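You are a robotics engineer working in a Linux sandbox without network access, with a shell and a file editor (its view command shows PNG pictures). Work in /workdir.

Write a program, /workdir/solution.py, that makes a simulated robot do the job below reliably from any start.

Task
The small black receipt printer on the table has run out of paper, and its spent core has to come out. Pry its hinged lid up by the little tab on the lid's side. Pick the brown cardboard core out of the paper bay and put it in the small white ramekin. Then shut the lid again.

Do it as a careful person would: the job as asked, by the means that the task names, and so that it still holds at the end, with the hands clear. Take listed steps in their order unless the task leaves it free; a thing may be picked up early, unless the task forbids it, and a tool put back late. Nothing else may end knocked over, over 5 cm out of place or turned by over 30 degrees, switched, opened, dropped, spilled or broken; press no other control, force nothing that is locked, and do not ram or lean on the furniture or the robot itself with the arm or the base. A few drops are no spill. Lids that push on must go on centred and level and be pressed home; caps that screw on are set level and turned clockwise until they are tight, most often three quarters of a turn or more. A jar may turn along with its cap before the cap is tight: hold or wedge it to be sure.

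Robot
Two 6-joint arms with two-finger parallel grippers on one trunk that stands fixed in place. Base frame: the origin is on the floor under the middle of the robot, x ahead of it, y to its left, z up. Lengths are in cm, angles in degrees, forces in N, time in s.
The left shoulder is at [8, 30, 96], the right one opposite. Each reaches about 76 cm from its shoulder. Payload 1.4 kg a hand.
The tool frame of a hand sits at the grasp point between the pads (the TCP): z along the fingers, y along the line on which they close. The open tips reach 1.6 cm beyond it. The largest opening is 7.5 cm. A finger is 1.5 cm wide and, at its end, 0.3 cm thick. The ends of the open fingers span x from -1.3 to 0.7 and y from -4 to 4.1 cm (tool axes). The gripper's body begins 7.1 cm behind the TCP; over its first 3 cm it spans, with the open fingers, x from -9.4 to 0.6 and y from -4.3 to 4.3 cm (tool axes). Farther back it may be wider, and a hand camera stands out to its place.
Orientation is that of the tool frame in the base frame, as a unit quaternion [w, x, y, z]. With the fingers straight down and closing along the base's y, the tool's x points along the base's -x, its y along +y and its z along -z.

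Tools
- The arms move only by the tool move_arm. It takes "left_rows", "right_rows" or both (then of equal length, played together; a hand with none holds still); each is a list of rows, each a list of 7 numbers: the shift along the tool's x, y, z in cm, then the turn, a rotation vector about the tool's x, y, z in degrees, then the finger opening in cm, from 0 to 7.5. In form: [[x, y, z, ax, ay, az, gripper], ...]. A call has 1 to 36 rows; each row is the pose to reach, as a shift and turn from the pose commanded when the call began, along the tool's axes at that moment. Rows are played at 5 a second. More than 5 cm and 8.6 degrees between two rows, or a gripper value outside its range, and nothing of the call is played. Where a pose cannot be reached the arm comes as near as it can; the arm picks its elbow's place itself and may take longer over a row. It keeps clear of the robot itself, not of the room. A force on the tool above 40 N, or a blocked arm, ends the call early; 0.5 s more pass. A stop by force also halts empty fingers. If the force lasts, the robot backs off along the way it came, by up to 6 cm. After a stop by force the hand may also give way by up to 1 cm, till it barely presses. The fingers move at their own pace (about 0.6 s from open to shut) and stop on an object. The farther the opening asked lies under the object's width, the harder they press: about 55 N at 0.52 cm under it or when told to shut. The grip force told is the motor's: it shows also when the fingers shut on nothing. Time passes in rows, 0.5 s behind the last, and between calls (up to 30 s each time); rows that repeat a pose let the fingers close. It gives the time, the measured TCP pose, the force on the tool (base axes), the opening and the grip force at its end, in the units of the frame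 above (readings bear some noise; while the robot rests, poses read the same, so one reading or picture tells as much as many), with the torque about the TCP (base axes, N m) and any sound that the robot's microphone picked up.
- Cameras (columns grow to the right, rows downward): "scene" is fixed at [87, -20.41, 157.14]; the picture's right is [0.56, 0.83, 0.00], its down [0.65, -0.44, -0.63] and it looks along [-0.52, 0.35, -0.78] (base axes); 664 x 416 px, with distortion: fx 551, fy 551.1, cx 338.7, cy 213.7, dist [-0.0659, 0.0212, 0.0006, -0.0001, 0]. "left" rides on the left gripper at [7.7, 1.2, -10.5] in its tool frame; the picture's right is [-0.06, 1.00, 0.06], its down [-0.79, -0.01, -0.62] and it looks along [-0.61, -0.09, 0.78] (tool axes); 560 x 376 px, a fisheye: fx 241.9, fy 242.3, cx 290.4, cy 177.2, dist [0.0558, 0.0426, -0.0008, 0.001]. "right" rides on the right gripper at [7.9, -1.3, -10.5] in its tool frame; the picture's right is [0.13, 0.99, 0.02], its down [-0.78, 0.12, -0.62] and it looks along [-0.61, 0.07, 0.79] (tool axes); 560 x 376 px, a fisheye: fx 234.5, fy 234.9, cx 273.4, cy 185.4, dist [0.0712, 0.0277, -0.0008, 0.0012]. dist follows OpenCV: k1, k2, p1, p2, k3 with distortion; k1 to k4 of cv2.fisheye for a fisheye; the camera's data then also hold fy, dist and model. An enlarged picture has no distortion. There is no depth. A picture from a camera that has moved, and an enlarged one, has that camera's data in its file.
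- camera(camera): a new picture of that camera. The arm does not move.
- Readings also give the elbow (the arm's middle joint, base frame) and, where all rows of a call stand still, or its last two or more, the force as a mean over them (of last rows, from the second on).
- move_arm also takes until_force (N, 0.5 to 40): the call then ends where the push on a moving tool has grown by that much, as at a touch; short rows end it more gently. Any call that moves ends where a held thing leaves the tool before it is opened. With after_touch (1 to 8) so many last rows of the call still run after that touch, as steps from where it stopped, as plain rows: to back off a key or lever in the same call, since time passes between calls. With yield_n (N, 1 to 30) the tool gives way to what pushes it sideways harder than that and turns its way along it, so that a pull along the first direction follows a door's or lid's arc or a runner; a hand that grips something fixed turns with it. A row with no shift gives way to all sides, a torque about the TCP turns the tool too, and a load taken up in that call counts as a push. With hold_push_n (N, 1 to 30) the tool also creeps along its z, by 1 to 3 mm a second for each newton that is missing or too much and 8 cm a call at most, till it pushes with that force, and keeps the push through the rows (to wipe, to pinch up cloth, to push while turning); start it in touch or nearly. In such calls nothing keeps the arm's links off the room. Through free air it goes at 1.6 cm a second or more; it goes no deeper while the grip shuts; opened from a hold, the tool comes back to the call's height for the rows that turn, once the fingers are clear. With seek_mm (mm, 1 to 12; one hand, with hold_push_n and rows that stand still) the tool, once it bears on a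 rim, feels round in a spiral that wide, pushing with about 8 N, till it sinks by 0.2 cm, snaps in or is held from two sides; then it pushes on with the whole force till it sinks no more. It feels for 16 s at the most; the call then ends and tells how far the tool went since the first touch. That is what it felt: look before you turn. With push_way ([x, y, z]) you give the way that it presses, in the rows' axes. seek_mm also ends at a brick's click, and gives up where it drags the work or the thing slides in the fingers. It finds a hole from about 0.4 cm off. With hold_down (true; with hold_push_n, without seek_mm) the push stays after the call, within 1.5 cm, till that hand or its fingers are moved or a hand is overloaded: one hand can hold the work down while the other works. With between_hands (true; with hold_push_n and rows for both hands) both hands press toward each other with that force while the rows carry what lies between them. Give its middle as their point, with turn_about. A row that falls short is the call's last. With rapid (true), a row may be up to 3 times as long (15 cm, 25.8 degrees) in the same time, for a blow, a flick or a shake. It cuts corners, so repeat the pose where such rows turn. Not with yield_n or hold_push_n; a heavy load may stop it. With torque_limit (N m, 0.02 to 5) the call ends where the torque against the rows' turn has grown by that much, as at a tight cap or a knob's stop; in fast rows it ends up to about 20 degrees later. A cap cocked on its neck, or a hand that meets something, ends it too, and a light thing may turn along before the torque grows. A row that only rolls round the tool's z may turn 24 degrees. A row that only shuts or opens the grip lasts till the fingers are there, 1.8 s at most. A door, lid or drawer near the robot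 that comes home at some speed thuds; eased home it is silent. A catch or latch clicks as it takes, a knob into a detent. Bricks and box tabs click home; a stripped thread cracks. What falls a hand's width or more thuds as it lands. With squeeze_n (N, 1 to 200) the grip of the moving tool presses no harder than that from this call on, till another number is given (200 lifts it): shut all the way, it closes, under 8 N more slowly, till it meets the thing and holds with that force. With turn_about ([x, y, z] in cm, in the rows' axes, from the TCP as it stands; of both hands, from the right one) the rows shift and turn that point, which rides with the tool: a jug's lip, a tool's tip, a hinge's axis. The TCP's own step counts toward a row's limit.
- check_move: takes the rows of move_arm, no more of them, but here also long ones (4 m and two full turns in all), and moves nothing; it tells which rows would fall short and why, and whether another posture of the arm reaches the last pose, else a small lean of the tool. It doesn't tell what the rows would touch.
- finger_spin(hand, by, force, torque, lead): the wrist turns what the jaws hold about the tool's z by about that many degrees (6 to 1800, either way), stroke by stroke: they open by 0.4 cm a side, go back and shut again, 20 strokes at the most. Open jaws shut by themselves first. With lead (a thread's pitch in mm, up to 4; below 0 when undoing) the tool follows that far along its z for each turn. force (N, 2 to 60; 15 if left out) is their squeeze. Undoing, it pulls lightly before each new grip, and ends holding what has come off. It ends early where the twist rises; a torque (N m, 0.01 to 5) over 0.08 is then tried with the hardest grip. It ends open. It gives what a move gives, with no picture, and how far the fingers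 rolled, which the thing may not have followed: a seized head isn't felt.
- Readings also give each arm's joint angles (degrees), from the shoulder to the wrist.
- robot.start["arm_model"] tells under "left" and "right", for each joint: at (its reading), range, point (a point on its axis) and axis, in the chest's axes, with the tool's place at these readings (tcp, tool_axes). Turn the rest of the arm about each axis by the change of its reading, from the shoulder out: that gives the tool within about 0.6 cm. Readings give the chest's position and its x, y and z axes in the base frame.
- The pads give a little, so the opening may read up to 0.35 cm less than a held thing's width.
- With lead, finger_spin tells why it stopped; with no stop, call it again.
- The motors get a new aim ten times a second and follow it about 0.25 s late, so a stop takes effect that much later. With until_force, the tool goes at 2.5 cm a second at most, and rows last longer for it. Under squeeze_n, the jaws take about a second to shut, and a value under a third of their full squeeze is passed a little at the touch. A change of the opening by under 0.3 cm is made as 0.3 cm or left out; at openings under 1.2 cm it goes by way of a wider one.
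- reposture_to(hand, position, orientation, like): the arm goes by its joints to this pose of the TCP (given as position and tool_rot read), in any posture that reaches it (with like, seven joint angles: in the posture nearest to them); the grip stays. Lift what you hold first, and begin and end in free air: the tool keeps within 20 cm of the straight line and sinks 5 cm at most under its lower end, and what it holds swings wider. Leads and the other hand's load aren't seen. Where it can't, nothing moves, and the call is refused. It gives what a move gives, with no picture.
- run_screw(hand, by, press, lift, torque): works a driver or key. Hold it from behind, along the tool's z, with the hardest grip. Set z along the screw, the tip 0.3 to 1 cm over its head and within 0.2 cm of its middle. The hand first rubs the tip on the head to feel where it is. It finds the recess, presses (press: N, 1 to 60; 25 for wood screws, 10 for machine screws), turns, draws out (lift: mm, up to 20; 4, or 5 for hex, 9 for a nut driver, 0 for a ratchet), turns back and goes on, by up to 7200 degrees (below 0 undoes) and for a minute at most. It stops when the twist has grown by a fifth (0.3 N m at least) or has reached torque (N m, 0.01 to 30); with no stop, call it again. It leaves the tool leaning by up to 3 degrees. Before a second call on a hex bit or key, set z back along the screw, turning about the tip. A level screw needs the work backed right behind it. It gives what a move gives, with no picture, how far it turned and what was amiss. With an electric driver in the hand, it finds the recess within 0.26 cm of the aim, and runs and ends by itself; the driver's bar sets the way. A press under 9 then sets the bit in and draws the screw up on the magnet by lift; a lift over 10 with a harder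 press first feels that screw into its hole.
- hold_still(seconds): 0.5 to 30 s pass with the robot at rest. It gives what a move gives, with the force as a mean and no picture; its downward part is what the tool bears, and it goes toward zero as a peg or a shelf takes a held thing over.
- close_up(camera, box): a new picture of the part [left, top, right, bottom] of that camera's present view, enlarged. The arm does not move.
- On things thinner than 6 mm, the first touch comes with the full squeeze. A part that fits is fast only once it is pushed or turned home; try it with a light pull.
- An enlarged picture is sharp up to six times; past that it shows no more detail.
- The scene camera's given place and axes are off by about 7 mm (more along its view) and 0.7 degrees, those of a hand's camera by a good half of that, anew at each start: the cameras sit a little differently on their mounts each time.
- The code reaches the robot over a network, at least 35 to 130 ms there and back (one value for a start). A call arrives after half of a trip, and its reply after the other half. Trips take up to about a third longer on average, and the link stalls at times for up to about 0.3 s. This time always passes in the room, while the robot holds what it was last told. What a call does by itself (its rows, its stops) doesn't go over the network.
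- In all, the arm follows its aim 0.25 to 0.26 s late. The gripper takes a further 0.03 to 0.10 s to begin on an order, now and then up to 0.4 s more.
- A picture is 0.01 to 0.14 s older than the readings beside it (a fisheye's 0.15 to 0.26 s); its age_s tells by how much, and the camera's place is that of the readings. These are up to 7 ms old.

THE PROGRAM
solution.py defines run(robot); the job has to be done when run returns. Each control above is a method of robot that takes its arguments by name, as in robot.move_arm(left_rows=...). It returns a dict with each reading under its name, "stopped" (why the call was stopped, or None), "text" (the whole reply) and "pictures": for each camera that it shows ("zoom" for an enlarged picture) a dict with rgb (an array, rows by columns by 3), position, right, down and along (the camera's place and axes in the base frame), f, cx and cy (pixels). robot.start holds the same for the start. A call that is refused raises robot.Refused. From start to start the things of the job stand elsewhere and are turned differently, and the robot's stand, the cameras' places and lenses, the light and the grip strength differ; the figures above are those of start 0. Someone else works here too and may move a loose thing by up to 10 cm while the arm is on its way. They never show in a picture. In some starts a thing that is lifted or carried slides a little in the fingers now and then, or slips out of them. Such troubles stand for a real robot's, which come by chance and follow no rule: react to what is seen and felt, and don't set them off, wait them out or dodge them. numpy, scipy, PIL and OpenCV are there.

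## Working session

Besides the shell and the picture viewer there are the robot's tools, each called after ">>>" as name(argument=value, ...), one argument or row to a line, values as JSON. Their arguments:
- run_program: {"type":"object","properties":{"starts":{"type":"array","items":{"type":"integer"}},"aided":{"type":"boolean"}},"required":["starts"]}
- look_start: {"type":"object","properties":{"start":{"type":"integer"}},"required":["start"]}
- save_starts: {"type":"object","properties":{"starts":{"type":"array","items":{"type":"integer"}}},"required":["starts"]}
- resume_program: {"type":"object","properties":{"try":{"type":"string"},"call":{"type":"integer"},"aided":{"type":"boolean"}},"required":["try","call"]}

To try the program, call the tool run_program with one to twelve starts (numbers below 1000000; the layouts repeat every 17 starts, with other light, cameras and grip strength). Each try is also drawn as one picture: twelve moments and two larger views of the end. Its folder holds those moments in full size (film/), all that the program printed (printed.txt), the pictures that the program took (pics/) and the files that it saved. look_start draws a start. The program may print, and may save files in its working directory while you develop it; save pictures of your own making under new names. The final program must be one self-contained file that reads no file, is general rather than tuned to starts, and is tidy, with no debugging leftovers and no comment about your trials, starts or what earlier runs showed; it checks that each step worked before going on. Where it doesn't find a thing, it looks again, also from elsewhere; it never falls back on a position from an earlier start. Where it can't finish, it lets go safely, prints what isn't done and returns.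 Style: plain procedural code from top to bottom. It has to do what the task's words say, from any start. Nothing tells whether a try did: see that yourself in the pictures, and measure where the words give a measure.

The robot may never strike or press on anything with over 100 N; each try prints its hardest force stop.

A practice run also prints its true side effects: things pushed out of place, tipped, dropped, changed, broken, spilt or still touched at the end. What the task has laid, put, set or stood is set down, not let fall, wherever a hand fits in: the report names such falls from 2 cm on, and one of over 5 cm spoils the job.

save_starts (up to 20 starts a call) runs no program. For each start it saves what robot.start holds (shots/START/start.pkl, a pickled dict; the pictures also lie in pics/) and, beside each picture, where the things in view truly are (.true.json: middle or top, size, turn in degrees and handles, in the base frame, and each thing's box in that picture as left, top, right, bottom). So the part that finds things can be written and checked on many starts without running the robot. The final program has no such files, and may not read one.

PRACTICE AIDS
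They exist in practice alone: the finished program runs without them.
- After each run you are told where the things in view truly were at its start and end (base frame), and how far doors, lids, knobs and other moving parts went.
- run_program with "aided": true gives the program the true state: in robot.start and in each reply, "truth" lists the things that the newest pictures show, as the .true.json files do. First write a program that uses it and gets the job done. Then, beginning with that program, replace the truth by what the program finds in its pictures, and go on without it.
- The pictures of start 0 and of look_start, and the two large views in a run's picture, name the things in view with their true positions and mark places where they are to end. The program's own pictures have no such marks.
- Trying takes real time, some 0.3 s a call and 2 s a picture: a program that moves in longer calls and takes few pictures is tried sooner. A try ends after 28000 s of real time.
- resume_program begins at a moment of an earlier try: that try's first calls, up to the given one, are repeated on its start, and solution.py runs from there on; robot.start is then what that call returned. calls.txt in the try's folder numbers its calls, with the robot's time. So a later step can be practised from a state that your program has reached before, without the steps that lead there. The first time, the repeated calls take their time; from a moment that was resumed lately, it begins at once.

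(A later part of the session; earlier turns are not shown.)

View /workdir/runs/016_start105/film.png

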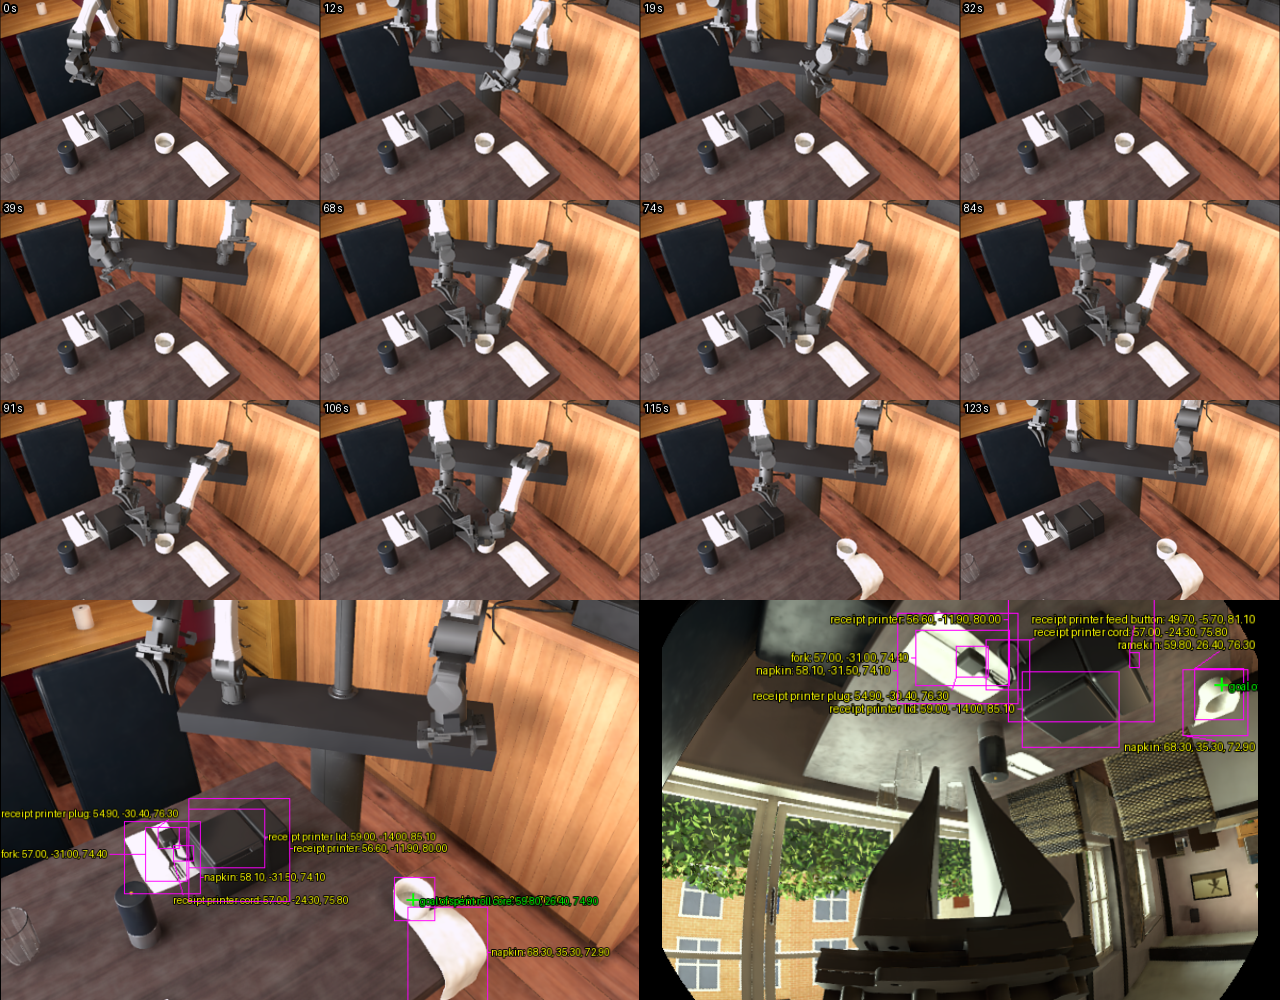

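```bash
cd /workdir; ls; wc -l src/*; cat mk.sh; cat src/e_move.py
```

```text
an1.py
an2.py
an3.py
an4.py
an5.py
ba.py
cam.py
dev.py
ed.py
fake.py
kin.py
mk.sh
mont.py
nt.sh
o1.txt
o2.txt
o3.txt
pics
runs
shots
solution.py
src
src_v1
src_v2
start0
sv.py
t1.py
t10.py
t11.py
t12.py
t13.py
t14.py
t15.py
t16.py
t17.py
t18.py
t19.py
t2.py
t20.py
t21.py
t22.py
t23.py
t24.py
t25.py
t26.py
t27.py
t28.py
t29.py
t3.py
t4.py
t5.py
t6.py
t7.py
t8.py
t9.py
tr.py
v
   76 src/a_head.py
  130 src/b_arm.py
  149 src/c_cam.py
  148 src/d_things.py
  189 src/e_move.py
  212 src/f_find.py
  329 src/g_job.py
   22 src/x1.py
   17 src/x2.py
   12 src/x3.py
   20 src/x4.py
   70 src/x5.py
   13 src/x6.py
   17 src/x7.py
   33 src/x_dev.py
   61 src/xlib.py
 1498 total
cat /workdir/src/[a-w]_*.py $@ > /workdir/solution.py


# ---------------------------------------------------------------- planning

def room_to_things(world, arm, angles, gap, lid=None, touch=None):
    """The least room between an arm and the things, as a share of the room wanted, but not near a point of touch."""
    centres, radii, wanted = arm_balls(arm, angles, gap)
    state = world["printer"]["state"].copy()
    if lid is not None:
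        state[4] = lid
    distances = [centres[..., 2] - state[2]]
    for k, ((low, high), rounding) in enumerate(zip(BLOCKS, ROUNDING / 2)):
        origin, axes = printer_frame(state, k >= 2)
        local = (centres - origin) @ axes
        to_block = box_distance(local, low + rounding, high - rounding) - rounding
        to_wall = -box_distance(local, *BAY) if k == 1 else 0
        distances.append(np.where(to_wall > 0, np.hypot(np.maximum(to_block, 0), to_wall), to_block))
    for tube in (world["ramekin"]["state"], world["core"]["state"]):
        if tube is not None:
            axis, length = unit(tube[3:6]), norm(tube[3:6])
            level, aside = (centres - tube[:3]) @ axis, norm(np.cross(centres - tube[:3], axis))
            distances.append(np.hypot(aside - tube[6] + 0.3, level - np.clip(level, 0.3, length - 0.3)) - 0.3)
    share = (np.min(distances, 0) - radii) / wanted
    if touch is not None:
        share[norm(centres - touch[..., None, :]) < 2] = 9
    return share.min(-1)


def room_to_other_arm(world, arm, angles, gap):
    centres, radii, _ = arm_balls(arm, angles, gap)
    other = other_arm(world, arm)
    room = np.full(len(angles), np.inf)
    for theirs, their_radii, _ in (arm_balls(other, a, other["gap"]) for a in [posture(other), *other["sweep"]]):
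        between = cdist(centres.reshape(-1, 3), theirs) - their_radii
        room = np.minimum(room, (between.min(1).reshape(centres.shape[:2]) - radii).min(1))
    return (room - 2.5) / 2


def stage(point, tip, gap, lid=None, lift=0):
    """A place in the room for a point of the tool, with the finger opening, the lid's angle and the upward push."""
    return point, tip, gap, lid, lift


def plan(world, arm, rotations, costs, stages, sway=0.0):
    """The cost and the postures of the best way through some stages; from HOPELESS on it is of no use.

    The tool takes one of the rotations, each with its cost, and may turn by about `sway` from stage to stage.
    """
    changes = (3 - np.einsum("aij,bij->ab", rotations, rotations)) / np.radians(sway + 0.01) ** 2
    total, routes = costs + np.zeros(len(rotations)), np.zeros((len(rotations), 0, 6))
    low, high = limits(arm)
    for point, tip, gap, lid, lift in stages:
        point = np.broadcast_to(point, (len(rotations), 3))
        angles, merit = np.zeros((len(point), 6)), np.full(len(point), -1.0)
        reached = (total + changes).min(1) < HOPELESS
        if reached.any():
            angles[reached], reached[reached] = solve(arm, (point - spin(rotations, tip))[reached], rotations[reached])
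        if reached.any():
            near = angles[reached]
            rooms = [room_to_things(world, arm, near, gap, lid, point[reached])]
            for force in {0, lift / 2, lift}:
                command = near + strain(arm, near, tip, force * UP)
                rooms.append(room_to_other_arm(world, arm, command, gap))
                rooms.append(np.minimum(command - low, high - command).min(1) / 12)
            merit[reached] = np.min(rooms, 0)
        before = (total + changes).argmin(1)
        total = (total + changes).min(1) + np.clip(1.5 - merit, 0, 2.5) ** 2 + HOPELESS * (merit < 0.3)
        total[reached] += np.clip(doubt(arm, angles[reached]) / 3 - 2.7, 0, 5) / len(stages)
        routes = np.concatenate([routes[before], angles[:, None]], 1)
    return total.min(), routes[total.argmin()]


def best_plan(plans, purpose):
    """The cheapest of some plans, without its cost."""
    best = min(plans, key=lambda item: item[0])
    if best[0] >= HOPELESS:
        raise GiveUp("no hand has room to " + purpose)
    return best[1:]


# ---------------------------------------------------------------- moving

PARK = np.array([-5.0, -12, 100, 60, 90, 0])
FRICTION = np.array([0.1, 0.55, 0.4, 0.3, 0.3, 0.25])       # a joint's lag behind its command


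def take_reply(world, reply):
    world["reply"] = reply
    world["clicked"] |= "click" in reply["text"]
    for hand in HANDS:
        world[hand]["read"] = np.array(reply[hand + "_joint angles"])[JOINTS]


def reposture(world, arm, angles):
    """Go to a posture in free air. After that it is known exactly which pose is commanded."""
    command = angles - misreading(arm, angles)
    position, rotation = chain(dict(arm, base=0, trunk={"tilt": np.zeros(3)}), command)[:2]
    take_reply(world, world["robot"].reposture_to(
        hand=arm["hand"], position=position.tolist(), like=np.insert(command, 2, 0).tolist(),
        orientation=np.roll(Rotation.from_matrix(rotation).as_quat(), 1).tolist()))
    arm["command"], arm["unsure"] = command, False


def drive(world, arm, commands, gap=None, pace=3.0, dwell=0, **options):
    """Command a series of joint readings, at `pace` cm a row. False if the robot stopped or fell short."""
    if gap is not None:
        arm["gap"] = float(gap)
    way, last = [], arm["command"]
    for command in commands:
        p, r = chain(arm, np.linspace(last, command, 9))[:2]
        swing = norm(turn_of(r[1:] @ np.swapaxes(r[:-1], 1, 2))).max()
        count = 8 * max(norm(np.diff(p, axis=0)).max() / pace, swing / min(7.5, 3 * pace))
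        way += list(np.linspace(last, command, max(1, int(np.ceil(count))) + 1)[1:])
        last = command
    way += [last] * dwell
    for first in range(0, len(way), 20):
        part = np.array(way[first:first + 20])
        p0, r0 = chain(arm, arm["command"])[:2]
        p, r = chain(arm, part)[:2]
        rows = np.column_stack([(p - p0) @ r0, turn_of(r0.T @ r), np.full(len(part), arm["gap"])])
        reply = world["robot"].move_arm(**{arm["hand"] + "_rows": rows.tolist()}, **options)
        take_reply(world, reply)
        arm["command"] = arm["read"] if reply["stopped"] else part[-1]
        if reply["stopped"] or "out of reach" in reply["text"]:
            arm["unsure"] = True
            return False
    return True


def go(world, arm, postures, **options):
    """Move through true postures, leading each joint by its friction."""
    postures = np.atleast_2d(postures)
    lead = FRICTION * np.tanh(np.diff(postures, axis=0, prepend=[posture(arm)]) / 0.3)
    return drive(world, arm, postures - misreading(arm, postures) + lead, **options)


def settle(world, arm, angles):
    """Move slowly to a true posture and work off what the joints fall short by. False if something is in the way."""
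    if not go(world, arm, angles, pace=1):
        return False
    for _ in range(4):
        miss = norm(chain(arm, angles)[0] - tool_point(arm, [0, 0, 0]))
        if not 0.15 < miss < 1.5:
            break
        short = angles - posture(arm)
        lead = np.maximum((arm["command"] - arm["read"]) * np.sign(short), FRICTION) * np.tanh(short / 0.1)
        drive(world, arm, [arm["read"] + np.clip(0.8 * short + lead, -2, 2)])
    return miss < 1


def travel(world, arm, angles, gap=None, pace=4.0):
    """Go to a posture through free air, drawing back on the way as far as is needed."""
    start = posture(arm)
    widest = max(gap or 0, arm["gap"])
    routes = []
    for out, back in combine(*[(0, 0.15, 0.35, 0.6, 1)] * 2):
        route = np.array([start, start + out * (PARK - start), angles + back * (PARK - angles), angles])
        way = np.linspace(route[:-1], route[1:], 11)[1:].reshape(-1, 6)
        room = min(room_to_things(world, arm, way, widest).min(), room_to_other_arm(world, arm, way, widest).min())
        routes.append((5 * min(room, 2) - out - back, route))
        if routes[0][0] == 10:
            break
    arrived = go(world, arm, max(routes, key=lambda item: item[0])[1][1:], gap=gap, pace=pace, dwell=1)
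    if arrived and arm["unsure"]:
        with contextlib.suppress(world["robot"].Refused):
            reposture(world, arm, angles)
    return arrived


def shifted(arm, angles, shift):
    position, rotation = chain(arm, angles)[:2]
    return solve(arm, position + shift, rotation, angles)[0]


def step_aside(world, arm, shift):
    return go(world, arm, shifted(arm, posture(arm), shift), pace=2)


def park(world, arm):
    for _ in range(3):
        if np.abs(posture(arm) - PARK).max() < 3 or travel(world, arm, PARK):
            return
    raise GiveUp("the " + arm["hand"] + " arm is blocked")


def push(world, arm, rest, tip, force):
    """Lean with a force on what a point of the tool touches at the readings `rest`."""
    beyond = strain(arm, rest + arm["offset"], tip, force)
    return drive(world, arm, [np.clip(rest + beyond + FRICTION * np.tanh(beyond / 0.5), *arm["range"])], pace=1.5)
```

```bash
cd /workdir; cat src/g_job.py; cat src/x_dev.py
```

```text
# ---------------------------------------------------------------- opening the lid

HOOK = np.array([0.5, 3.78, 1.45])       # the corner of an open finger that goes under the tab
TIPS = np.array([0.3, 0.0, 1.6])         # the fingertips of a nearly shut hand
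GRIP = np.array([-0.2, 0.0, 0.95])       # where the core's axis passes between the pads
NARROW = 1.5                             # finger opening for pressing
AROUND = 4.4                             # finger opening round the core
CARRY = 14                               # height of the carried core above the table
HARDEST = 30                             # N, for prying and pressing


def pressing_ways(arm, point):
    """Tool rotations for leaning on a point from above, with their costs."""
    ways = combine(range(-45, 46, 15), range(25, 86, 10), range(-90, 91, 45))
    return aim(ways + [bearing(point - arm["points"][0]), 0, 0]), (((ways - [0, 75, 0]) / [90, 40, 200]) ** 2).sum(1)


def plan_prying(world):
    """Postures of the left hand beside and under the tab, and of the right hand above and on the front block."""
    left, right = world["arms"]
    ways = combine(range(20, 86, 5), range(0, 26, 5), [-90])
    stages = [stage(on_printer(world, [-10, -2.5, 9.9]), HOOK, WIDE),
              stage(on_printer(world, [-6.3, -0.3, 9.9]), HOOK, WIDE, lift=HARDEST)]
    costs = (((ways - [45, 0, -90]) / 30) ** 2).sum(1)
    prying, = best_plan([plan(world, left, aim(ways + [world["printer"]["state"][3], 0, 0]), costs, stages)],
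                        "reach the tab")
    left["sweep"] = prying[1] + np.linspace(0, strain(left, prying[1], HOOK, HARDEST * UP), 5)
    plans = []
    for x in (-3, 0.5):
        spot = on_printer(world, [x, -6.2, BLOCKS[0, 1, 2]])
        stages = [stage(spot + 4 * UP, TIPS, NARROW), stage(spot, TIPS, NARROW, 15),
                  stage(spot, TIPS, NARROW, 40, -HARDEST)]
        rotations, costs = pressing_ways(right, spot)
        plans.append(plan(world, right, rotations, costs + (x > 0), stages))
    left["sweep"] = []
    holding, = best_plan(plans, "hold the printer down")
    return prying, holding


def pry_lid(world):
    """Hold the printer down with the right hand and lift the tab with the left, harder and harder, till it gives."""
    left, right = world["arms"]
    inward = printer_frame(world["printer"]["state"])[1][:, 0]
    prying, holding = plan_prying(world)
    if not (travel(world, left, prying[0], WIDE) and travel(world, right, holding[0], NARROW)):
        return
    if has_moved(world, world["arms"], world["printer"]):
        return
    if settle(world, left, prying[1]) and settle(world, right, holding[1]):
        holder_rest, hold = right["read"], 4
        push(world, right, holder_rest, TIPS, -hold * UP)
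        step_aside(world, left, 0.9 * UP)
        rest, level = left["read"], tool_point(left, HOOK)[2]
        for force in range(2, HARDEST + 1, 2):
            if tool_point(right, TIPS)[2] < level - 1:
                break
            if hold < min(force + 4, HARDEST):
                hold = min(force + 10, HARDEST)
                push(world, right, holder_rest, TIPS, -hold * UP)
            pushed = push(world, left, rest, HOOK, force * UP + inward)
            world["catch"] = force
            note("pry", force, (tool_point(left, HOOK) - on_printer(world, [0, 0, 0])) @ printer_frame(world["printer"]["state"])[1])
            if not pushed or tool_point(left, HOOK)[2] > level + 3:
                break
        note("pried", world["catch"], hold, tool_point(left, HOOK)[2] - level, tool_point(right, TIPS)[2] - level)
        if tool_point(left, HOOK)[2] < level + 3:
            drive(world, left, [rest], pace=2)
        step_aside(world, left, -5 * inward)
        drive(world, right, [holder_rest], pace=2)
    else:
        go(world, left, prying[0], pace=1)
    go(world, right, holding[0])


def plan_swinging(world):
    """Postures of the left hand beside and under the tab, along the lid's arc and away from it."""
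    yaw, lid = world["printer"]["state"][3:]
    ways = combine(range(20, 111, 5), range(-20, 21, 10), (-90, -75))
    path = [(-9.5, 9.8, lid), (-6.4, 9.8, lid), *[(-6.4, 10.9, a) for a in np.linspace(lid, 91, 6)], (-10, 8, 91)]
    stages = [stage(on_printer(world, [x, -0.5, z], angle), HOOK, WIDE, angle) for x, z, angle in path]
    costs = (((ways - [50, 0, -90]) / [40, 25, 40]) ** 2).sum(1)
    return best_plan([plan(world, world["left"], aim(ways + [yaw, 0, 0]), costs, stages, 25)], "swing the lid up")[0]


def swing_lid(world):
    """Bring the freed lid upright by its tab."""
    arm, postures = world["left"], plan_swinging(world)
    if travel(world, arm, postures[0], WIDE) and not has_moved(world, [world["right"]], world["printer"]):
        go(world, arm, postures[2:] if settle(world, arm, postures[1]) else postures[0], pace=1)


def clear_hands(world):
    for arm in world["arms"]:
        park(world, arm)


def open_lid(world):
    for attempt in range(8):
        lid = world["printer"]["state"][4]
        if lid > 84 - attempt:
            return
        if lid < 5:
            pry_lid(world)
        else:
            swing_lid(world)
        clear_hands(world)
        inspect(world)
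    raise GiveUp("the lid does not come up")


# ---------------------------------------------------------------- moving the core

def ways_round(axis, slant, skew=0):
    """Tool rotations all round the core's axis, with the fingers at a slant to it and closing across it, or askew."""
    rounds = turn(combine([0], [0], range(0, 360, 8))) @ turn([skew, 0, 0]) @ aim([0, 90 - slant, 0])
    return aim_along(axis) @ rounds


def descent(arm, points, high, above):
    """Stages that bring the grip down to a point. Higher up the arm reaches less far, so they curve toward it."""
    back = unit((arm["points"][0] - points) * [1, 1, 0])
    return [stage(points + rise * UP + rise ** 2 / 40 * back, GRIP, AROUND) for rise in (high, above, 0)]


def plan_setting(world, arm, slant, grip_height):
    """Postures high above, just above and in the ramekin. The core is to stand, or else to lean on the rim."""
    length, radius = world["core"]["size"]
    floor = world["ramekin"]["state"][:3] + FLOOR * UP
    best = HOPELESS, None
    for elevation, cost in ((90, 0), (85, 1), (80, 2.5), (70, 4), (55, 5), (40, 6)):
        if cost < best[0]:
            axes = aim(combine(range(0, 360, 45) if elevation < 90 else [0], [-elevation], [0]))[:, :, 2]
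            rotations = np.concatenate([ways_round(unit(axis), slant) for axis in axes])
            feet = floor - length / 2 * axes * [1, 1, 0] + radius * norm(axes[0, :2]) * UP
            points = np.repeat(feet + grip_height * axes, len(rotations) // len(axes), 0)
            stages = descent(arm, points, CARRY - FLOOR, 5.5)
            best = min(best, plan(world, arm, rotations, cost, stages), key=lambda item: item[0])
    return best


def core_balls(world, slant, grip_height):
    """Balls that cover the held core, in tool axes."""
    length, radius = world["core"]["size"]
    axis = UP @ aim([0, 90 - slant, 0])
    return [(*GRIP + (level - grip_height) * axis, radius, 0.5) for level in np.linspace(radius, length - radius, 6)]


def plan_taking(world):
    """The hand and the grip that do best both for taking the core and for setting it down, and the postures."""
    state, length = world["core"]["state"], world["core"]["size"][0]
    ends, slants, depths = [(state[:3], unit(state[3:6]))], (35, 40, 45, 28, 20, 10, 0, 49), (2.8, 1.8, 1.2)
    if state[5] < 0.8 * length:
        ends.append((state[:3] + state[3:6], -unit(state[3:6])))
        slants, depths = range(-105, 106, 15), (length / 2, 1.8)
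    high = max(world["printer"]["state"][2] + CARRY - state[2], 9)
    plans = [(HOPELESS,)]
    for skew, depth, slant, (foot, axis), arm in itertools.product((0, -20, 20), depths, slants, ends, world["arms"]):
        rotations, cost = ways_round(axis, slant, skew), abs(skew) / 10 + 0.5 * (depth < 2) + 1.5 * (depth < 1.5)
        rotations = rotations[(rotations[:, 2, 2] < -0.6) & (np.abs(rotations[:, 2, 1]) < 0.4)]
        if len(rotations) and cost < plans[-1][0]:
            cost, postures = plan(world, arm, rotations, cost, descent(arm, foot + (length - depth) * axis, high, 8.5))
            if cost < plans[-1][0]:
                cost += plan_setting(world, arm, slant, length - depth)[0]
            if cost < plans[-1][0]:
                plans.append((cost, arm, slant, length - depth, postures))
    return best_plan(plans, "take the core")


def holds_core(world, arm):
    return arm["gap"] == 0 and world["reply"][arm["hand"] + "_finger_gap"] > 1.2


def release(world, arm, postures):
    """Lower the core through the postures of a descent till it rests, open the fingers and draw back."""
    high, above, below = postures
    go(world, arm, above, pace=1.5)
    settle(world, arm, below)
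    note("set", tool_point(arm, GRIP) - chain(arm, below)[0] - chain(arm, below)[1] @ GRIP)
    push(world, arm, arm["read"], GRIP, -0.7 * UP)
    note("rest", tool_point(arm, GRIP) - chain(arm, below)[0] - chain(arm, below)[1] @ GRIP)
    drive(world, arm, [arm["read"]], gap=AROUND, dwell=3)
    arm["load"] = []
    go(world, arm, [above, high], pace=1.5)


def set_core_down(world, arm, slant, grip_height):
    """Carry the core to the ramekin, looking whether that is still there, and set it on its floor."""
    for _ in range(4):
        postures, = best_plan([plan_setting(world, arm, slant, grip_height)], "set the core down")
        arrived = travel(world, arm, postures[0], pace=2) and holds_core(world, arm) and settle(world, arm, postures[1])
        if not holds_core(world, arm):
            return
        if arrived and not has_moved(world, world["arms"], world["ramekin"]):
            release(world, arm, postures)
            return
        go(world, arm, postures[0], pace=2, dwell=1)
        views = [look(world, arm)]
        for vantage in FROM_SIDE[::-1]:
            views.append(look_at(world, other_arm(world, arm), world["ramekin"]["state"][:3] + 4 * UP, *vantage))
            if locate_ramekin(world, views):
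                break
    raise GiveUp("the ramekin cannot be reached")


def carry_core(world):
    """Take the core and bring it to the ramekin. Returns where it is likely to be after that."""
    core = world["core"]
    core["size"] = norm(core["state"][3:6]), core["state"][6]
    top = core["state"][:3] + core["state"][3:6]
    arm, slant, grip_height, postures = plan_taking(world)
    note("take", arm["hand"], slant, core["size"][0] - grip_height, postures[2], doubt(arm, postures))
    arrived = travel(world, arm, postures[0], AROUND) and settle(world, arm, postures[1])
    offset = core_offset(world, arm) if arrived else None
    if offset is not None:
        postures = arm["taken at"] = shifted(arm, postures, offset)
        if go(world, arm, postures[1], pace=1) and settle(world, arm, postures[2]):
            drive(world, arm, [arm["command"]], gap=0, dwell=6, squeeze_n=8)
            note("grip", world["reply"][arm["hand"] + "_finger_gap"], world["reply"][arm["hand"] + "_finger_force"])
    if not holds_core(world, arm):
        drive(world, arm, [arm["command"]], gap=AROUND, dwell=2)
        go(world, arm, postures[1::-1], pace=1.5)
        return top
    core["state"], arm["load"] = None, core_balls(world, slant, grip_height)
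    go(world, arm, postures[1::-1], pace=1.5)
    if holds_core(world, arm):
        set_core_down(world, arm, slant, grip_height)
    arm["load"] = []
    return np.append(tool_point(arm, GRIP)[:2], top[2])


def core_in_ramekin(world):
    core, ramekin = world["core"]["state"], world["ramekin"]["state"]
    lowest = core[2] + min(core[5], 0)
    return norm(core[:2] + core[3:5] / 2 - ramekin[:2]) < ramekin[6] - 1 and lowest < ramekin[2] + ramekin[5] - 1


def move_core(world):
    find_core(world, on_printer(world, [0, 3, 10.5]))
    for _ in range(6):
        place = carry_core(world)
        clear_hands(world)
        find_core(world, place)
        if core_in_ramekin(world):
            return
    raise GiveUp("the core does not get into the ramekin")


# ---------------------------------------------------------------- shutting the lid

def plan_shutting(world):
    """Postures that hook the fingers over the lid's free edge, draw it down and end on top of it, and their arm."""
    lid = min(world["printer"]["state"][4] + 4, LID_STOP)
    ways = combine(range(-30, 31, 15), range(15, 71, 5), (-25, 0, 25))
    costs = (((ways - [0, 60, 0]) / [90, 25, 40]) ** 2).sum(1)
    plans = []
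    for arm in world["arms"]:
        spot = [-2.5 * SIDE[arm["hand"]], -0.8, 11.9]
        arc = [on_printer(world, spot, angle) for angle in np.linspace(lid + 8, 0, 2 + int(lid / 18))]
        stages = [stage(arc[0] + 3.5 * UP, TIPS, NARROW)] + [stage(point, TIPS, NARROW, 0) for point in arc[:-1]]
        stages.append(stage(arc[-1], TIPS, NARROW, 0, -HARDEST))
        plans.append((*plan(world, arm, aim(ways + [bearing(arc[0] - arm["points"][0]), 0, 0]), costs, stages, 25), arm))
    return best_plan(plans, "shut the lid")


def press_lid(world, arm, hardest):
    """Lean on the lowered lid, harder and harder, till its catch clicks."""
    rest = arm["command"]
    for force in (4, *np.linspace(min(world["catch"] + 2, hardest - 6), hardest, 4)):
        pushed = push(world, arm, rest, TIPS, -force * UP)
        note("down", force, tool_point(arm, TIPS) - on_printer(world, [0, 0, 0]))
        if world["clicked"] or not pushed or abs((tool_point(arm, TIPS) - on_printer(world, BLOCKS[2, 1]))[2]) > 2:
            break
    drive(world, arm, [rest], pace=2)


def shut_lid(world):
    world["clicked"] = False
    for attempt in range(6):
        postures, arm = plan_shutting(world)
        note("shut", arm["hand"], postures[1], postures[-1], doubt(arm, postures))
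        if travel(world, arm, postures[0], NARROW) and not has_moved(world, [other_arm(world, arm)], world["printer"]):
            if go(world, arm, postures[1:], pace=1):
                press_lid(world, arm, HARDEST + 2 * attempt)
            step_aside(world, arm, 5 * UP)
        clear_hands(world)
        inspect(world)
        if world["printer"]["state"][4] < (4 if world["clicked"] else 1.2 if attempt > 1 else -np.inf):
            return
    raise GiveUp("the lid does not stay shut")


# ---------------------------------------------------------------- the job

def make_world(robot):
    """All that is known of the robot and the things. tint weighs the colours so that a thing stands out."""
    trunk = {"tilt": np.zeros(3)}
    world = {hand: read_arm(robot.start, hand, trunk) for hand in HANDS}
    world.update(robot=robot, reply=robot.start, trunk=trunk, arms=[world[hand] for hand in HANDS], catch=12, clicked=False,
                 printer={"state": None, "tint": (-0.33, -0.33, -0.33), "glare": 0.8},
                 ramekin={"state": None, "tint": (0.33, 0.33, 0.33), "glare": 0.3, "taper": 0.9, "lip": 0.4, "side points": 4},
                 core={"state": None, "tint": (1.3, 0, -0.8), "glare": 0, "taper": 1, "lip": 0.48, "size": (7.7, 1.1), "side points": 16})
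    return world


def let_go(world):
    """Put the core back where it was taken, if a hand still holds it, and draw both hands clear."""
    for arm in world["arms"]:
        with contextlib.suppress(GiveUp, world["robot"].Refused):
            if holds_core(world, arm):
                travel(world, arm, arm["taken at"][0], pace=2)
                release(world, arm, arm["taken at"])
            if world["printer"]["state"] is not None:
                park(world, arm)


def run(robot):
    world = make_world(robot)
    steps = [(find_things, "find the printer and the ramekin"), (open_lid, "open the lid"),
             (move_core, "put the core in the ramekin"), (shut_lid, "shut the lid")]
    for number, (step, _) in enumerate(steps):
        try:
            step(world)
        except (GiveUp, robot.Refused) as trouble:
            let_go(world)
            print(f"Stopped: {trouble}. Not done: " + ", ".join(words for _, words in steps[number:]) + ".")
            return
    print("Done: the core is in the ramekin and the lid is shut.")


# ---- development only
import pickle,time,os
np.set_printoptions(precision=2,suppress=True,linewidth=200)
W={};LOG=[];TRUE={};T0=time.process_time()
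def _truth(r):
    for t in r.get('truth',[]) if isinstance(r.get('truth'),list) else []: TRUE[t['name']]=t
def _ts():
    p=TRUE.get('receipt printer',{});c=TRUE.get('spent roll core',{})
    return 'P%s %s L%s R%s C%s %s'%(p.get('centre'),p.get('yaw'),TRUE.get('receipt printer lid',{}).get('now'),TRUE.get('ramekin',{}).get('centre'),c.get('centre'),c.get('tilt')) if TRUE else ''
def note(*a):
    s=' '.join('%.2f'%x if isinstance(x,float) else str(x) for x in a)
    if 'w' not in W: return print('   ',s) if os.environ.get('NOTE') else None
    open('notes.txt','a').write('%5.1f c%d v%d cpu%3.0f %s | %s\n'%(W['w']['reply']['clock'],W.get('n',0),len(LOG),time.process_time()-T0,s,_ts()))
_mw=make_world
def make_world(robot):
    W['w']=_mw(robot);_truth(robot.start);return W['w']
_tr=take_reply
def take_reply(world,reply):
    _tr(world,reply);_truth(reply);W['n']=W.get('n',0)+1
    ex=[l for l in reply['text'].split('\n') if not l.startswith(('left_','right_','clock','chest','truth')) and 'allow a turn' not in l]
    if ex or reply['stopped']: note('!!',reply['stopped'],ex)
_look=look
def look(world,arm):
    v=_look(world,arm);W['n']=W.get('n',0)+1
    LOG.append(({k:v[k] for k in ('picture','read')}|{'clear':v['clear'].astype(bool),'hand':arm['hand']},dict(TRUE),{k:None if world[k]['state'] is None else world[k]['state'].copy() for k in ('printer','ramekin','core')}));return v
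_run=run
def run(robot):
    try: _run(robot)
    finally:
        w=W['w'];note('end',w['left']['offset'],w['right']['offset'])
        pickle.dump(({k:v for k,v in w.items() if k!='robot'},LOG),open('log.pkl','wb'))
```

```bash
cd /workdir; cat src/a_head.py src/b_arm.py src/c_cam.py
```

```text
"""Take the spent core out of the receipt printer, put it in the ramekin and shut the lid again.

The joint readings are some degrees off, so each arm first calibrates itself from its own camera's
pictures. Things are found by fitting their outlines to the pictures. Moves are planned against a
model of the hands and the things, and touch is felt as the lag of the soft arm behind its command.
Lengths are in cm and angles in degrees. A pose is a pair of a position and a rotation matrix.
"""
import contextlib
import itertools

import cv2
import numpy as np
from scipy.spatial.distance import cdist
from scipy.spatial.transform import Rotation

HANDS = ("left", "right")
SIDE = {"left": 1, "right": -1}
UP = np.array([0.0, 0.0, 1.0])
WIDE = 7.5                               # largest finger opening
JOINTS = [0, 1, 3, 4, 5, 6]              # the readings that belong to real joints
HOPELESS = 100.0                         # the cost of a plan that cannot be carried out


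class GiveUp(Exception):
    """A step could not be done."""


# ---------------------------------------------------------------- geometry

def norm(v):
    return np.linalg.norm(v, axis=-1)


def unit(v):
    return np.asarray(v, float) / (norm(v)[..., None] + 1e-12)


def dot(a, b):
    return (a * b).sum(-1)


def turn(vector):
    """Rotation matrices of rotation vectors."""
    return Rotation.from_rotvec(np.radians(vector)).as_matrix()


def turn_of(matrix):
    """Rotation vectors of rotation matrices."""
    return np.degrees(Rotation.from_matrix(matrix).as_rotvec())


def spin(matrix, v):
    return (matrix @ np.asarray(v, float)[..., None])[..., 0]


def bearing(v):
    return np.degrees(np.arctan2(v[1], v[0]))


def aim(ways):
    """Tool axes for the fingers' heading, their dip below the horizon and a roll (0: the camera is underneath)."""
    return Rotation.from_euler("ZYZ", np.add(ways, [0, 90, 0]), degrees=True).as_matrix()


def aim_along(way):
    return aim([bearing(way), -np.degrees(np.arcsin(unit(way)[2])), 0])


def combine(*values):
    return np.array(list(itertools.product(*values)), float)


def grid(reach, step):
    line = step * np.arange(-round(reach / step), round(reach / step) + 1)
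    return combine(line, line, [0])


# ---------------------------------------------------------------- arm model

def read_arm(start, hand, trunk):
    """All that is known of one arm. offset, base, mount and the trunk's tilt are errors that calibration finds."""
    model = start["arm_model"][hand]
    chest, axes = np.array(start["chest position"]), np.array(start["chest axes"])
    position, rotation = read_pose(start, hand)
    picture = start["pictures"][hand]
    return {
        "hand": hand,
        "at": np.array(model["at"])[JOINTS],
        "range": np.array(model["range"])[JOINTS].T + [[1, 1, 22, 1, 8, 1], [-1, -1, -1, -1, -8, -1]],
        "points": np.array(model["point"])[JOINTS] @ axes + chest,
        "axes": unit(np.array(model["axis"])[JOINTS] @ axes),
        "tcp": np.array(model["tcp"]) @ axes + chest,
        "tool": turn(turn_of((np.array(model["tool_axes"]) @ axes).T)),
        "eye": (picture["position"] - position) @ rotation,
        "eye_axes": turn(turn_of(rotation.T @ picture_axes(picture))),
        "offset": np.zeros(6),
        "base": np.zeros(3),
        "mount": np.zeros(6),
        "trunk": trunk,
        "read": np.array(start[hand + "_joint angles"])[JOINTS],
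        "command": None,                 # the joint readings last commanded
        "unsure": False,                 # whether a move has ended short of that command
        "gap": WIDE,
        "load": [],                      # balls that cover what the hand holds
        "sweep": [],                     # postures that the other arm has to keep clear of
    }


def other_arm(world, arm):
    return world["right" if arm is world["left"] else "left"]


def read_pose(reply, hand):
    return np.array(reply[hand + "_position"]), Rotation.from_quat(np.roll(reply[hand + "_tool_rot"], -1)).as_matrix()


def picture_axes(picture):
    return np.array([picture["right"], picture["down"], picture["along"]]).T


def chain(arm, angles):
    """Tool position and axes, and the joints' points and axes, for one posture or many."""
    angles, tilt = np.asarray(angles, float), turn(arm["trunk"]["tilt"])
    rotation, shift = np.broadcast_to(tilt, angles.shape[:-1] + (3, 3)), arm["base"] + arm["tcp"] - tilt @ arm["tcp"]
    points, axes = [], []
    for j, (point, axis) in enumerate(zip(arm["points"], arm["axes"])):
        points.append(rotation @ point + shift)
        axes.append(rotation @ axis)
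        rotation = rotation @ turn(np.multiply.outer(angles[..., j] - arm["at"][j], axis))
        shift = points[-1] - rotation @ point
    return rotation @ arm["tcp"] + shift, rotation @ arm["tool"], np.stack(points, -2), np.stack(axes, -2)


def limits(arm):
    """The range of true joint angles in which their readings are in range, too."""
    return arm["range"] + [np.maximum(arm["offset"], 0), np.minimum(arm["offset"], 0)]


def solve(arm, position, rotation, seed=None):
    """Joint angles for one pose or many, and whether they reach it."""
    position = np.asarray(position, float)
    if seed is None:
        seed = np.broadcast_to([0.0, 35, 80, 0, 90, 0], position.shape[:-1] + (6,)).copy()
        seed[..., 0] = -SIDE[arm["hand"]] * bearing((position - arm["points"][0]).T)
        seed[..., 3] = -np.degrees(np.arcsin(np.clip(rotation[..., 2, 2], -1, 1))) - 25
    angles = np.array(seed, float)
    low, high = limits(arm)
    for _ in range(40):
        p, r, points, axes = chain(arm, angles)
        miss = np.concatenate([position - p, 0.35 * turn_of(rotation @ np.swapaxes(r, -1, -2))], -1)
        if norm(miss).max() < 0.003:
            break
        rates = np.concatenate([np.cross(axes, p[..., None, :] - points), 20 * axes], -1)
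        normal = rates @ np.swapaxes(rates, -1, -2) + 0.5 * np.eye(6)
        step = np.degrees(np.linalg.solve(normal, rates @ miss[..., None]))[..., 0]
        angles = np.clip(angles + step / np.maximum(1, np.abs(step).max(-1, keepdims=True) / 15), low, high)
    return angles, norm(miss) < 0.05


def misreading(arm, angles):
    """True joint angles less their readings: the offsets and the sag under the hand's weight."""
    p, r, points, axes = chain(arm, angles)
    lever = dot(axes, np.cross((p + r @ [-4.4, 0, -10])[..., None, :] - points, -UP))
    return arm["offset"] + lever * [0, 0.014, 0.006, 0.03, 0.06, 0]


def doubt(arm, angles):
    """The largest joint turn that the arm's base and tilt amount to. From about 10 on, the calibration is poor."""
    points, axes = chain(arm, angles)[2:]
    rates = np.concatenate([np.cross(axes, arm["tcp"] - points), axes], -1)
    return np.abs(np.append(np.degrees(arm["base"]), arm["trunk"]["tilt"]) @ np.linalg.pinv(rates)).max(-1)


def posture(arm):
    """The true joint angles now."""
    return arm["read"] + misreading(arm, arm["read"])


def tool_point(arm, tip):
    """Where a point of the tool truly is now."""
    position, rotation = chain(arm, posture(arm))[:2]
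    return position + rotation @ tip


def strain(arm, angles, tip, force):
    """How far the soft joints have to be commanded beyond a posture for a point of the tool to press with a force."""
    p, r, points, axes = chain(arm, angles)
    return np.cross(axes, (p + r @ tip)[..., None, :] - points) @ force / [140, 140, 140, 17.5, 17.5, 17.5]


def arm_balls(arm, angles, gap):
    """Balls that cover the hand and the forearm: their centres, their radii and the room wanted around them."""
    balls = list(arm["load"])
    for z in np.linspace(1.4, -6.4, 12):
        radius = np.interp(z, [-5, -3, -1.2, 1.6], [1.2, 0.75, 0.38, 0.15])
        width = np.interp(z, [-5.4, -4.2, -2.8, -0.6, 1.6], [9.4, 6.2, 4.2, 2.35, 0.5])
        balls += [(x, side * (gap / 2 + radius), z, radius, 0.5)
                  for x in np.linspace(0.65 - radius, radius - width, 3) for side in (-1, 1)]
    balls += [(x, y, -8.3, 1.5, 1.2) for x in (-8.3, -5.7, -3.1, -0.5) for y in (-3.2, -1, 1, 3.2)]
    balls += [(-4.4, 0, z, 3.1, 1.5) for z in (-11, -14.5, -18)] + [(x, 0, -12.4, 1.2, 1.2) for x in (0, 2, 4, 6)]
    balls += [(*arm["eye"] - back * arm["eye_axes"][:, 2], radius, 1.2) for back, radius in ((1, 0.9), (2.2, 1.7))]
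    balls = np.array(balls)
    p, r, points, axes = chain(arm, angles)
    links = [points[..., 4, :] - 3 * axes[..., 4, :], *np.linspace(points[..., 3, :], points[..., 2, :], 6)]
    centres = np.concatenate([p[..., None, :] + balls[:, :3] @ np.swapaxes(r, -1, -2), np.stack(links, -2)], -2)
    return centres, np.append(balls[:, 3], [4.0] * 7), np.append(balls[:, 4], [2.0] * 7)


# ---------------------------------------------------------------- cameras

def lens(picture, points):
    """Pixels of points given in the axes of a hand's fisheye camera."""
    x, y, z = np.moveaxis(points, -1, 0)
    radius = np.hypot(x, y) + 1e-9
    out = np.arctan2(radius, z)
    scale = out * np.polyval([*picture["dist"][::-1], 1], out ** 2) / radius
    return np.stack([picture["cx"] + picture["f"] * x * scale, picture["cy"] + picture["fy"] * y * scale], -1)


def sight_lines(picture, pixels):
    """Unit vectors, in the camera's axes, that pixels look along."""
    angles = np.linspace(0, 1.5, 1500)
    table = lens(picture, np.stack([np.sin(angles), 0 * angles, np.cos(angles)], -1))[:, 0] - picture["cx"]
    flat = (pixels - [picture["cx"], picture["cy"]]) * [1, picture["f"] / picture["fy"]]
    out = np.interp(norm(flat), table, angles)[..., None]
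    return np.concatenate([unit(flat) * np.sin(out), np.cos(out)], -1)


def camera_pose(view):
    """The true pose of the camera that took a view."""
    arm = view["arm"]
    p, r = chain(arm, view["read"] + arm["offset"] + view["play"])[:2]
    r = r @ turn(arm["mount"][3:])
    return p + r @ (arm["eye"] + arm["mount"][:3]), r @ arm["eye_axes"]


def project(view, points):
    position, rotation = view["pose"]
    return lens(view["picture"], (points - position) @ rotation)


def sample(image, pixels):
    """An image's values at any array of pixels; 0 outside it."""
    flat = np.clip(pixels, -9, 9999).reshape(-1, 2).astype(np.float32)
    grid = np.resize(flat, (len(flat) // 1000 + 1, 1000, 2))
    values = cv2.remap(image, grid, None, cv2.INTER_LINEAR).reshape((-1,) + image.shape[2:])
    return values[:len(flat)].reshape(pixels.shape[:-1] + image.shape[2:])


def look(world, arm):
    """A new picture from a hand, with all that is needed to measure in it. clear is 0 where the robot is in the way."""
    picture = world["robot"].camera(camera=arm["hand"])["pictures"][arm["hand"]]
    view = {"arm": arm, "picture": picture, "read": posture(arm) - arm["offset"], "play": np.zeros(6),
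            "tone": cv2.GaussianBlur(picture["rgb"] + np.float32(25), (0, 0), 0.7)}
    view["pose"] = camera_pose(view)
    clear = view["clear"] = np.zeros(picture["rgb"].shape[:2], np.float32)
    rows, columns = np.indices(clear.shape)
    clear[4:-4, 4:-4] = np.hypot(columns - picture["cx"], rows - picture["cy"])[4:-4, 4:-4] < 1.12 * picture["f"]
    finger = np.array([[1.1, -0.4, 2], [1.1, 0.8, 2], [1.1, 2.4, -4], [1.1, -0.4, -4], [1.1, 3, -7], [-1, -0.4, 2],
                       [-9.8, -0.4, -4], [-9.8, 0, -9]]) + [0, arm["gap"] / 2, 0]
    for part in (finger, finger * [1, -1, 1], combine((-9.8, 1), (-4.6, 4.6), (-5.6, -12))):
        corners = lens(picture, (part - arm["eye"]) @ arm["eye_axes"])
        cv2.fillConvexPoly(clear, cv2.convexHull(corners.astype(np.int32)), 0)
    other = other_arm(world, arm)
    load = list(zip(*arm_balls(arm, posture(arm), arm["gap"])))[:len(arm["load"])]
    for centre, radius, _ in load + list(zip(*arm_balls(other, posture(other), other["gap"]))):
        if (centre - view["pose"][0]) @ view["pose"][1][:, 2] > radius:
            corners = project(view, centre + radius * unit(combine(*[(-1, 0, 1)] * 3)))
            cv2.fillConvexPoly(clear, cv2.convexHull(corners.astype(np.int32)), 0)
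    return view


def seat_camera(arm, views):
    """Correct the camera's place on the hand by the outline of the open fingers, which all its views share."""
    corners = np.array([[0.65, 5.32, -3], [0.65, 4.55, -1.2], [0.65, 4.31, 0], [0.65, 4.04, 1.57], [0.65, 3.78, 1.57],
                        [-0.52, 3.78, 1.6], [-1.36, 3.78, 0.7], [-2.31, 3.78, -0.6], [-3.74, 3.78, -2.8]])
    points = np.linspace(corners[:-1], corners[1:], 6, endpoint=False).reshape(-1, 3)
    points = np.concatenate([points, points * [1, -1, 1]])
    edges = sum(norm(np.dstack(np.gradient(view["tone"].mean(2) ** 0.5))) ** 0.5 for view in views)
    for step in (0.12, 0.015):
        eyes = arm["eye"] + step * combine(*[range(-12, 13)] * 3)
        pixels = lens(views[0]["picture"], (points - eyes[:, None]) @ arm["eye_axes"])
        arm["eye"] = eyes[sample(edges, pixels).sum(1).argmax()]
    for view in views:
        view["pose"] = camera_pose(view)


def match_views(views):
    """Pairs of views with the sight lines to the spots of the room that both show."""
    finder = cv2.SIFT_create(1500, 3, 0.02, 10, 1.6, cv2.CV_32F, True)
    found, pairs = [], []
    for view in views:
        grey = cv2.createCLAHE(2.0, (6, 4)).apply(cv2.cvtColor(view["picture"]["rgb"], cv2.COLOR_RGB2GRAY))
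        spots, marks = finder.detectAndCompute(grey, view["clear"].astype(np.uint8))
        if len(spots) > 10:
            lines = sight_lines(view["picture"], np.array([spot.pt for spot in spots]))
            found.append((view, lines, np.sqrt(marks / marks.sum(1, keepdims=True))))
    for (a, lines_a, marks_a), (b, lines_b, marks_b) in itertools.combinations(found, 2):
        unlike = 1 - marks_a @ marks_b.T
        best, closest = unlike.argmin(1), np.partition(unlike, 1, 1)
        good = (unlike.argmin(0)[best] == np.arange(len(best))) & (closest[:, 0] < 0.55 * closest[:, 1])
        if good.sum() > 12:
            keep = np.flatnonzero(good)[::good.sum() // 100 + 1]
            pairs.append((a, b, lines_a[keep], lines_b[best[keep]]))
    return pairs


def match_misses(a, b, lines_a, lines_b):
    """By how many pixels matched sight lines fail to meet."""
    base = unit(b["pose"][0] - a["pose"][0])
    skew = np.array([[0, -base[2], base[1]], [base[2], 0, -base[0]], [-base[1], base[0], 0]])
    essential = a["pose"][1].T @ skew @ b["pose"][1]
    across_a, across_b = lines_a @ essential, lines_b @ essential.T
    return 240 * dot(across_a, lines_b) / np.sqrt(dot(across_a, across_a) + dot(across_b, across_b) + 1e-6)


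def adjust(unknowns, terms, scale):
    """One robust least-squares step.

    unknowns: (owner, key, prior value, prior spread) of each array to be improved in place.
    terms: (function, arguments); the function gives misses in pixels, and those far over `scale` are ignored.
    """
    values = np.concatenate([owner[key] for owner, key, _, _ in unknowns])
    priors = np.concatenate([prior + 0 * owner[key] for owner, key, prior, _ in unknowns])
    firmness = np.concatenate([spread for _, _, _, spread in unknowns]) ** -2.0
    views = {id(a): a for _, arguments in terms for a in arguments if isinstance(a, dict) and "pose" in a}.values()
    misses = [function(*arguments) for function, arguments in terms]
    ends = np.cumsum([0] + [len(miss) for miss in misses])
    rates = []
    for owner, key, _, _ in unknowns:
        moved = [view for view in views if id(owner) in map(id, (view, view["arm"], view["arm"]["trunk"]))]
        changed = {id(item) for item in moved + [owner]}
        poses = [view["pose"] for view in moved]
        for k in range(len(owner[key])):
            owner[key][k] += 1e-3
            for view in moved:
                view["pose"] = camera_pose(view)
            rates.append(np.zeros(ends[-1]))
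            for n, (function, arguments) in enumerate(terms):
                if changed.intersection(map(id, arguments)):
                    rates[-1][ends[n]:ends[n + 1]] = (function(*arguments) - misses[n]) / 1e-3
            owner[key][k] -= 1e-3
        for view, pose in zip(moved, poses):
            view["pose"] = pose
    rates, misses = np.array(rates), np.concatenate(misses)
    step = 0 * values
    for width in np.geomspace(scale, max(1, scale / 4), 10):
        weighted = rates / (width + (misses + step @ rates) ** 2 / width) ** 2
        pull = weighted @ misses + firmness * (values - priors)
        step = -np.linalg.solve(weighted @ rates.T + np.diag(firmness), pull)
    values += step
    for owner, key, _, _ in unknowns:
        owner[key], values = np.split(values, [len(owner[key])])
    for view in views:
        view["pose"] = camera_pose(view)
```

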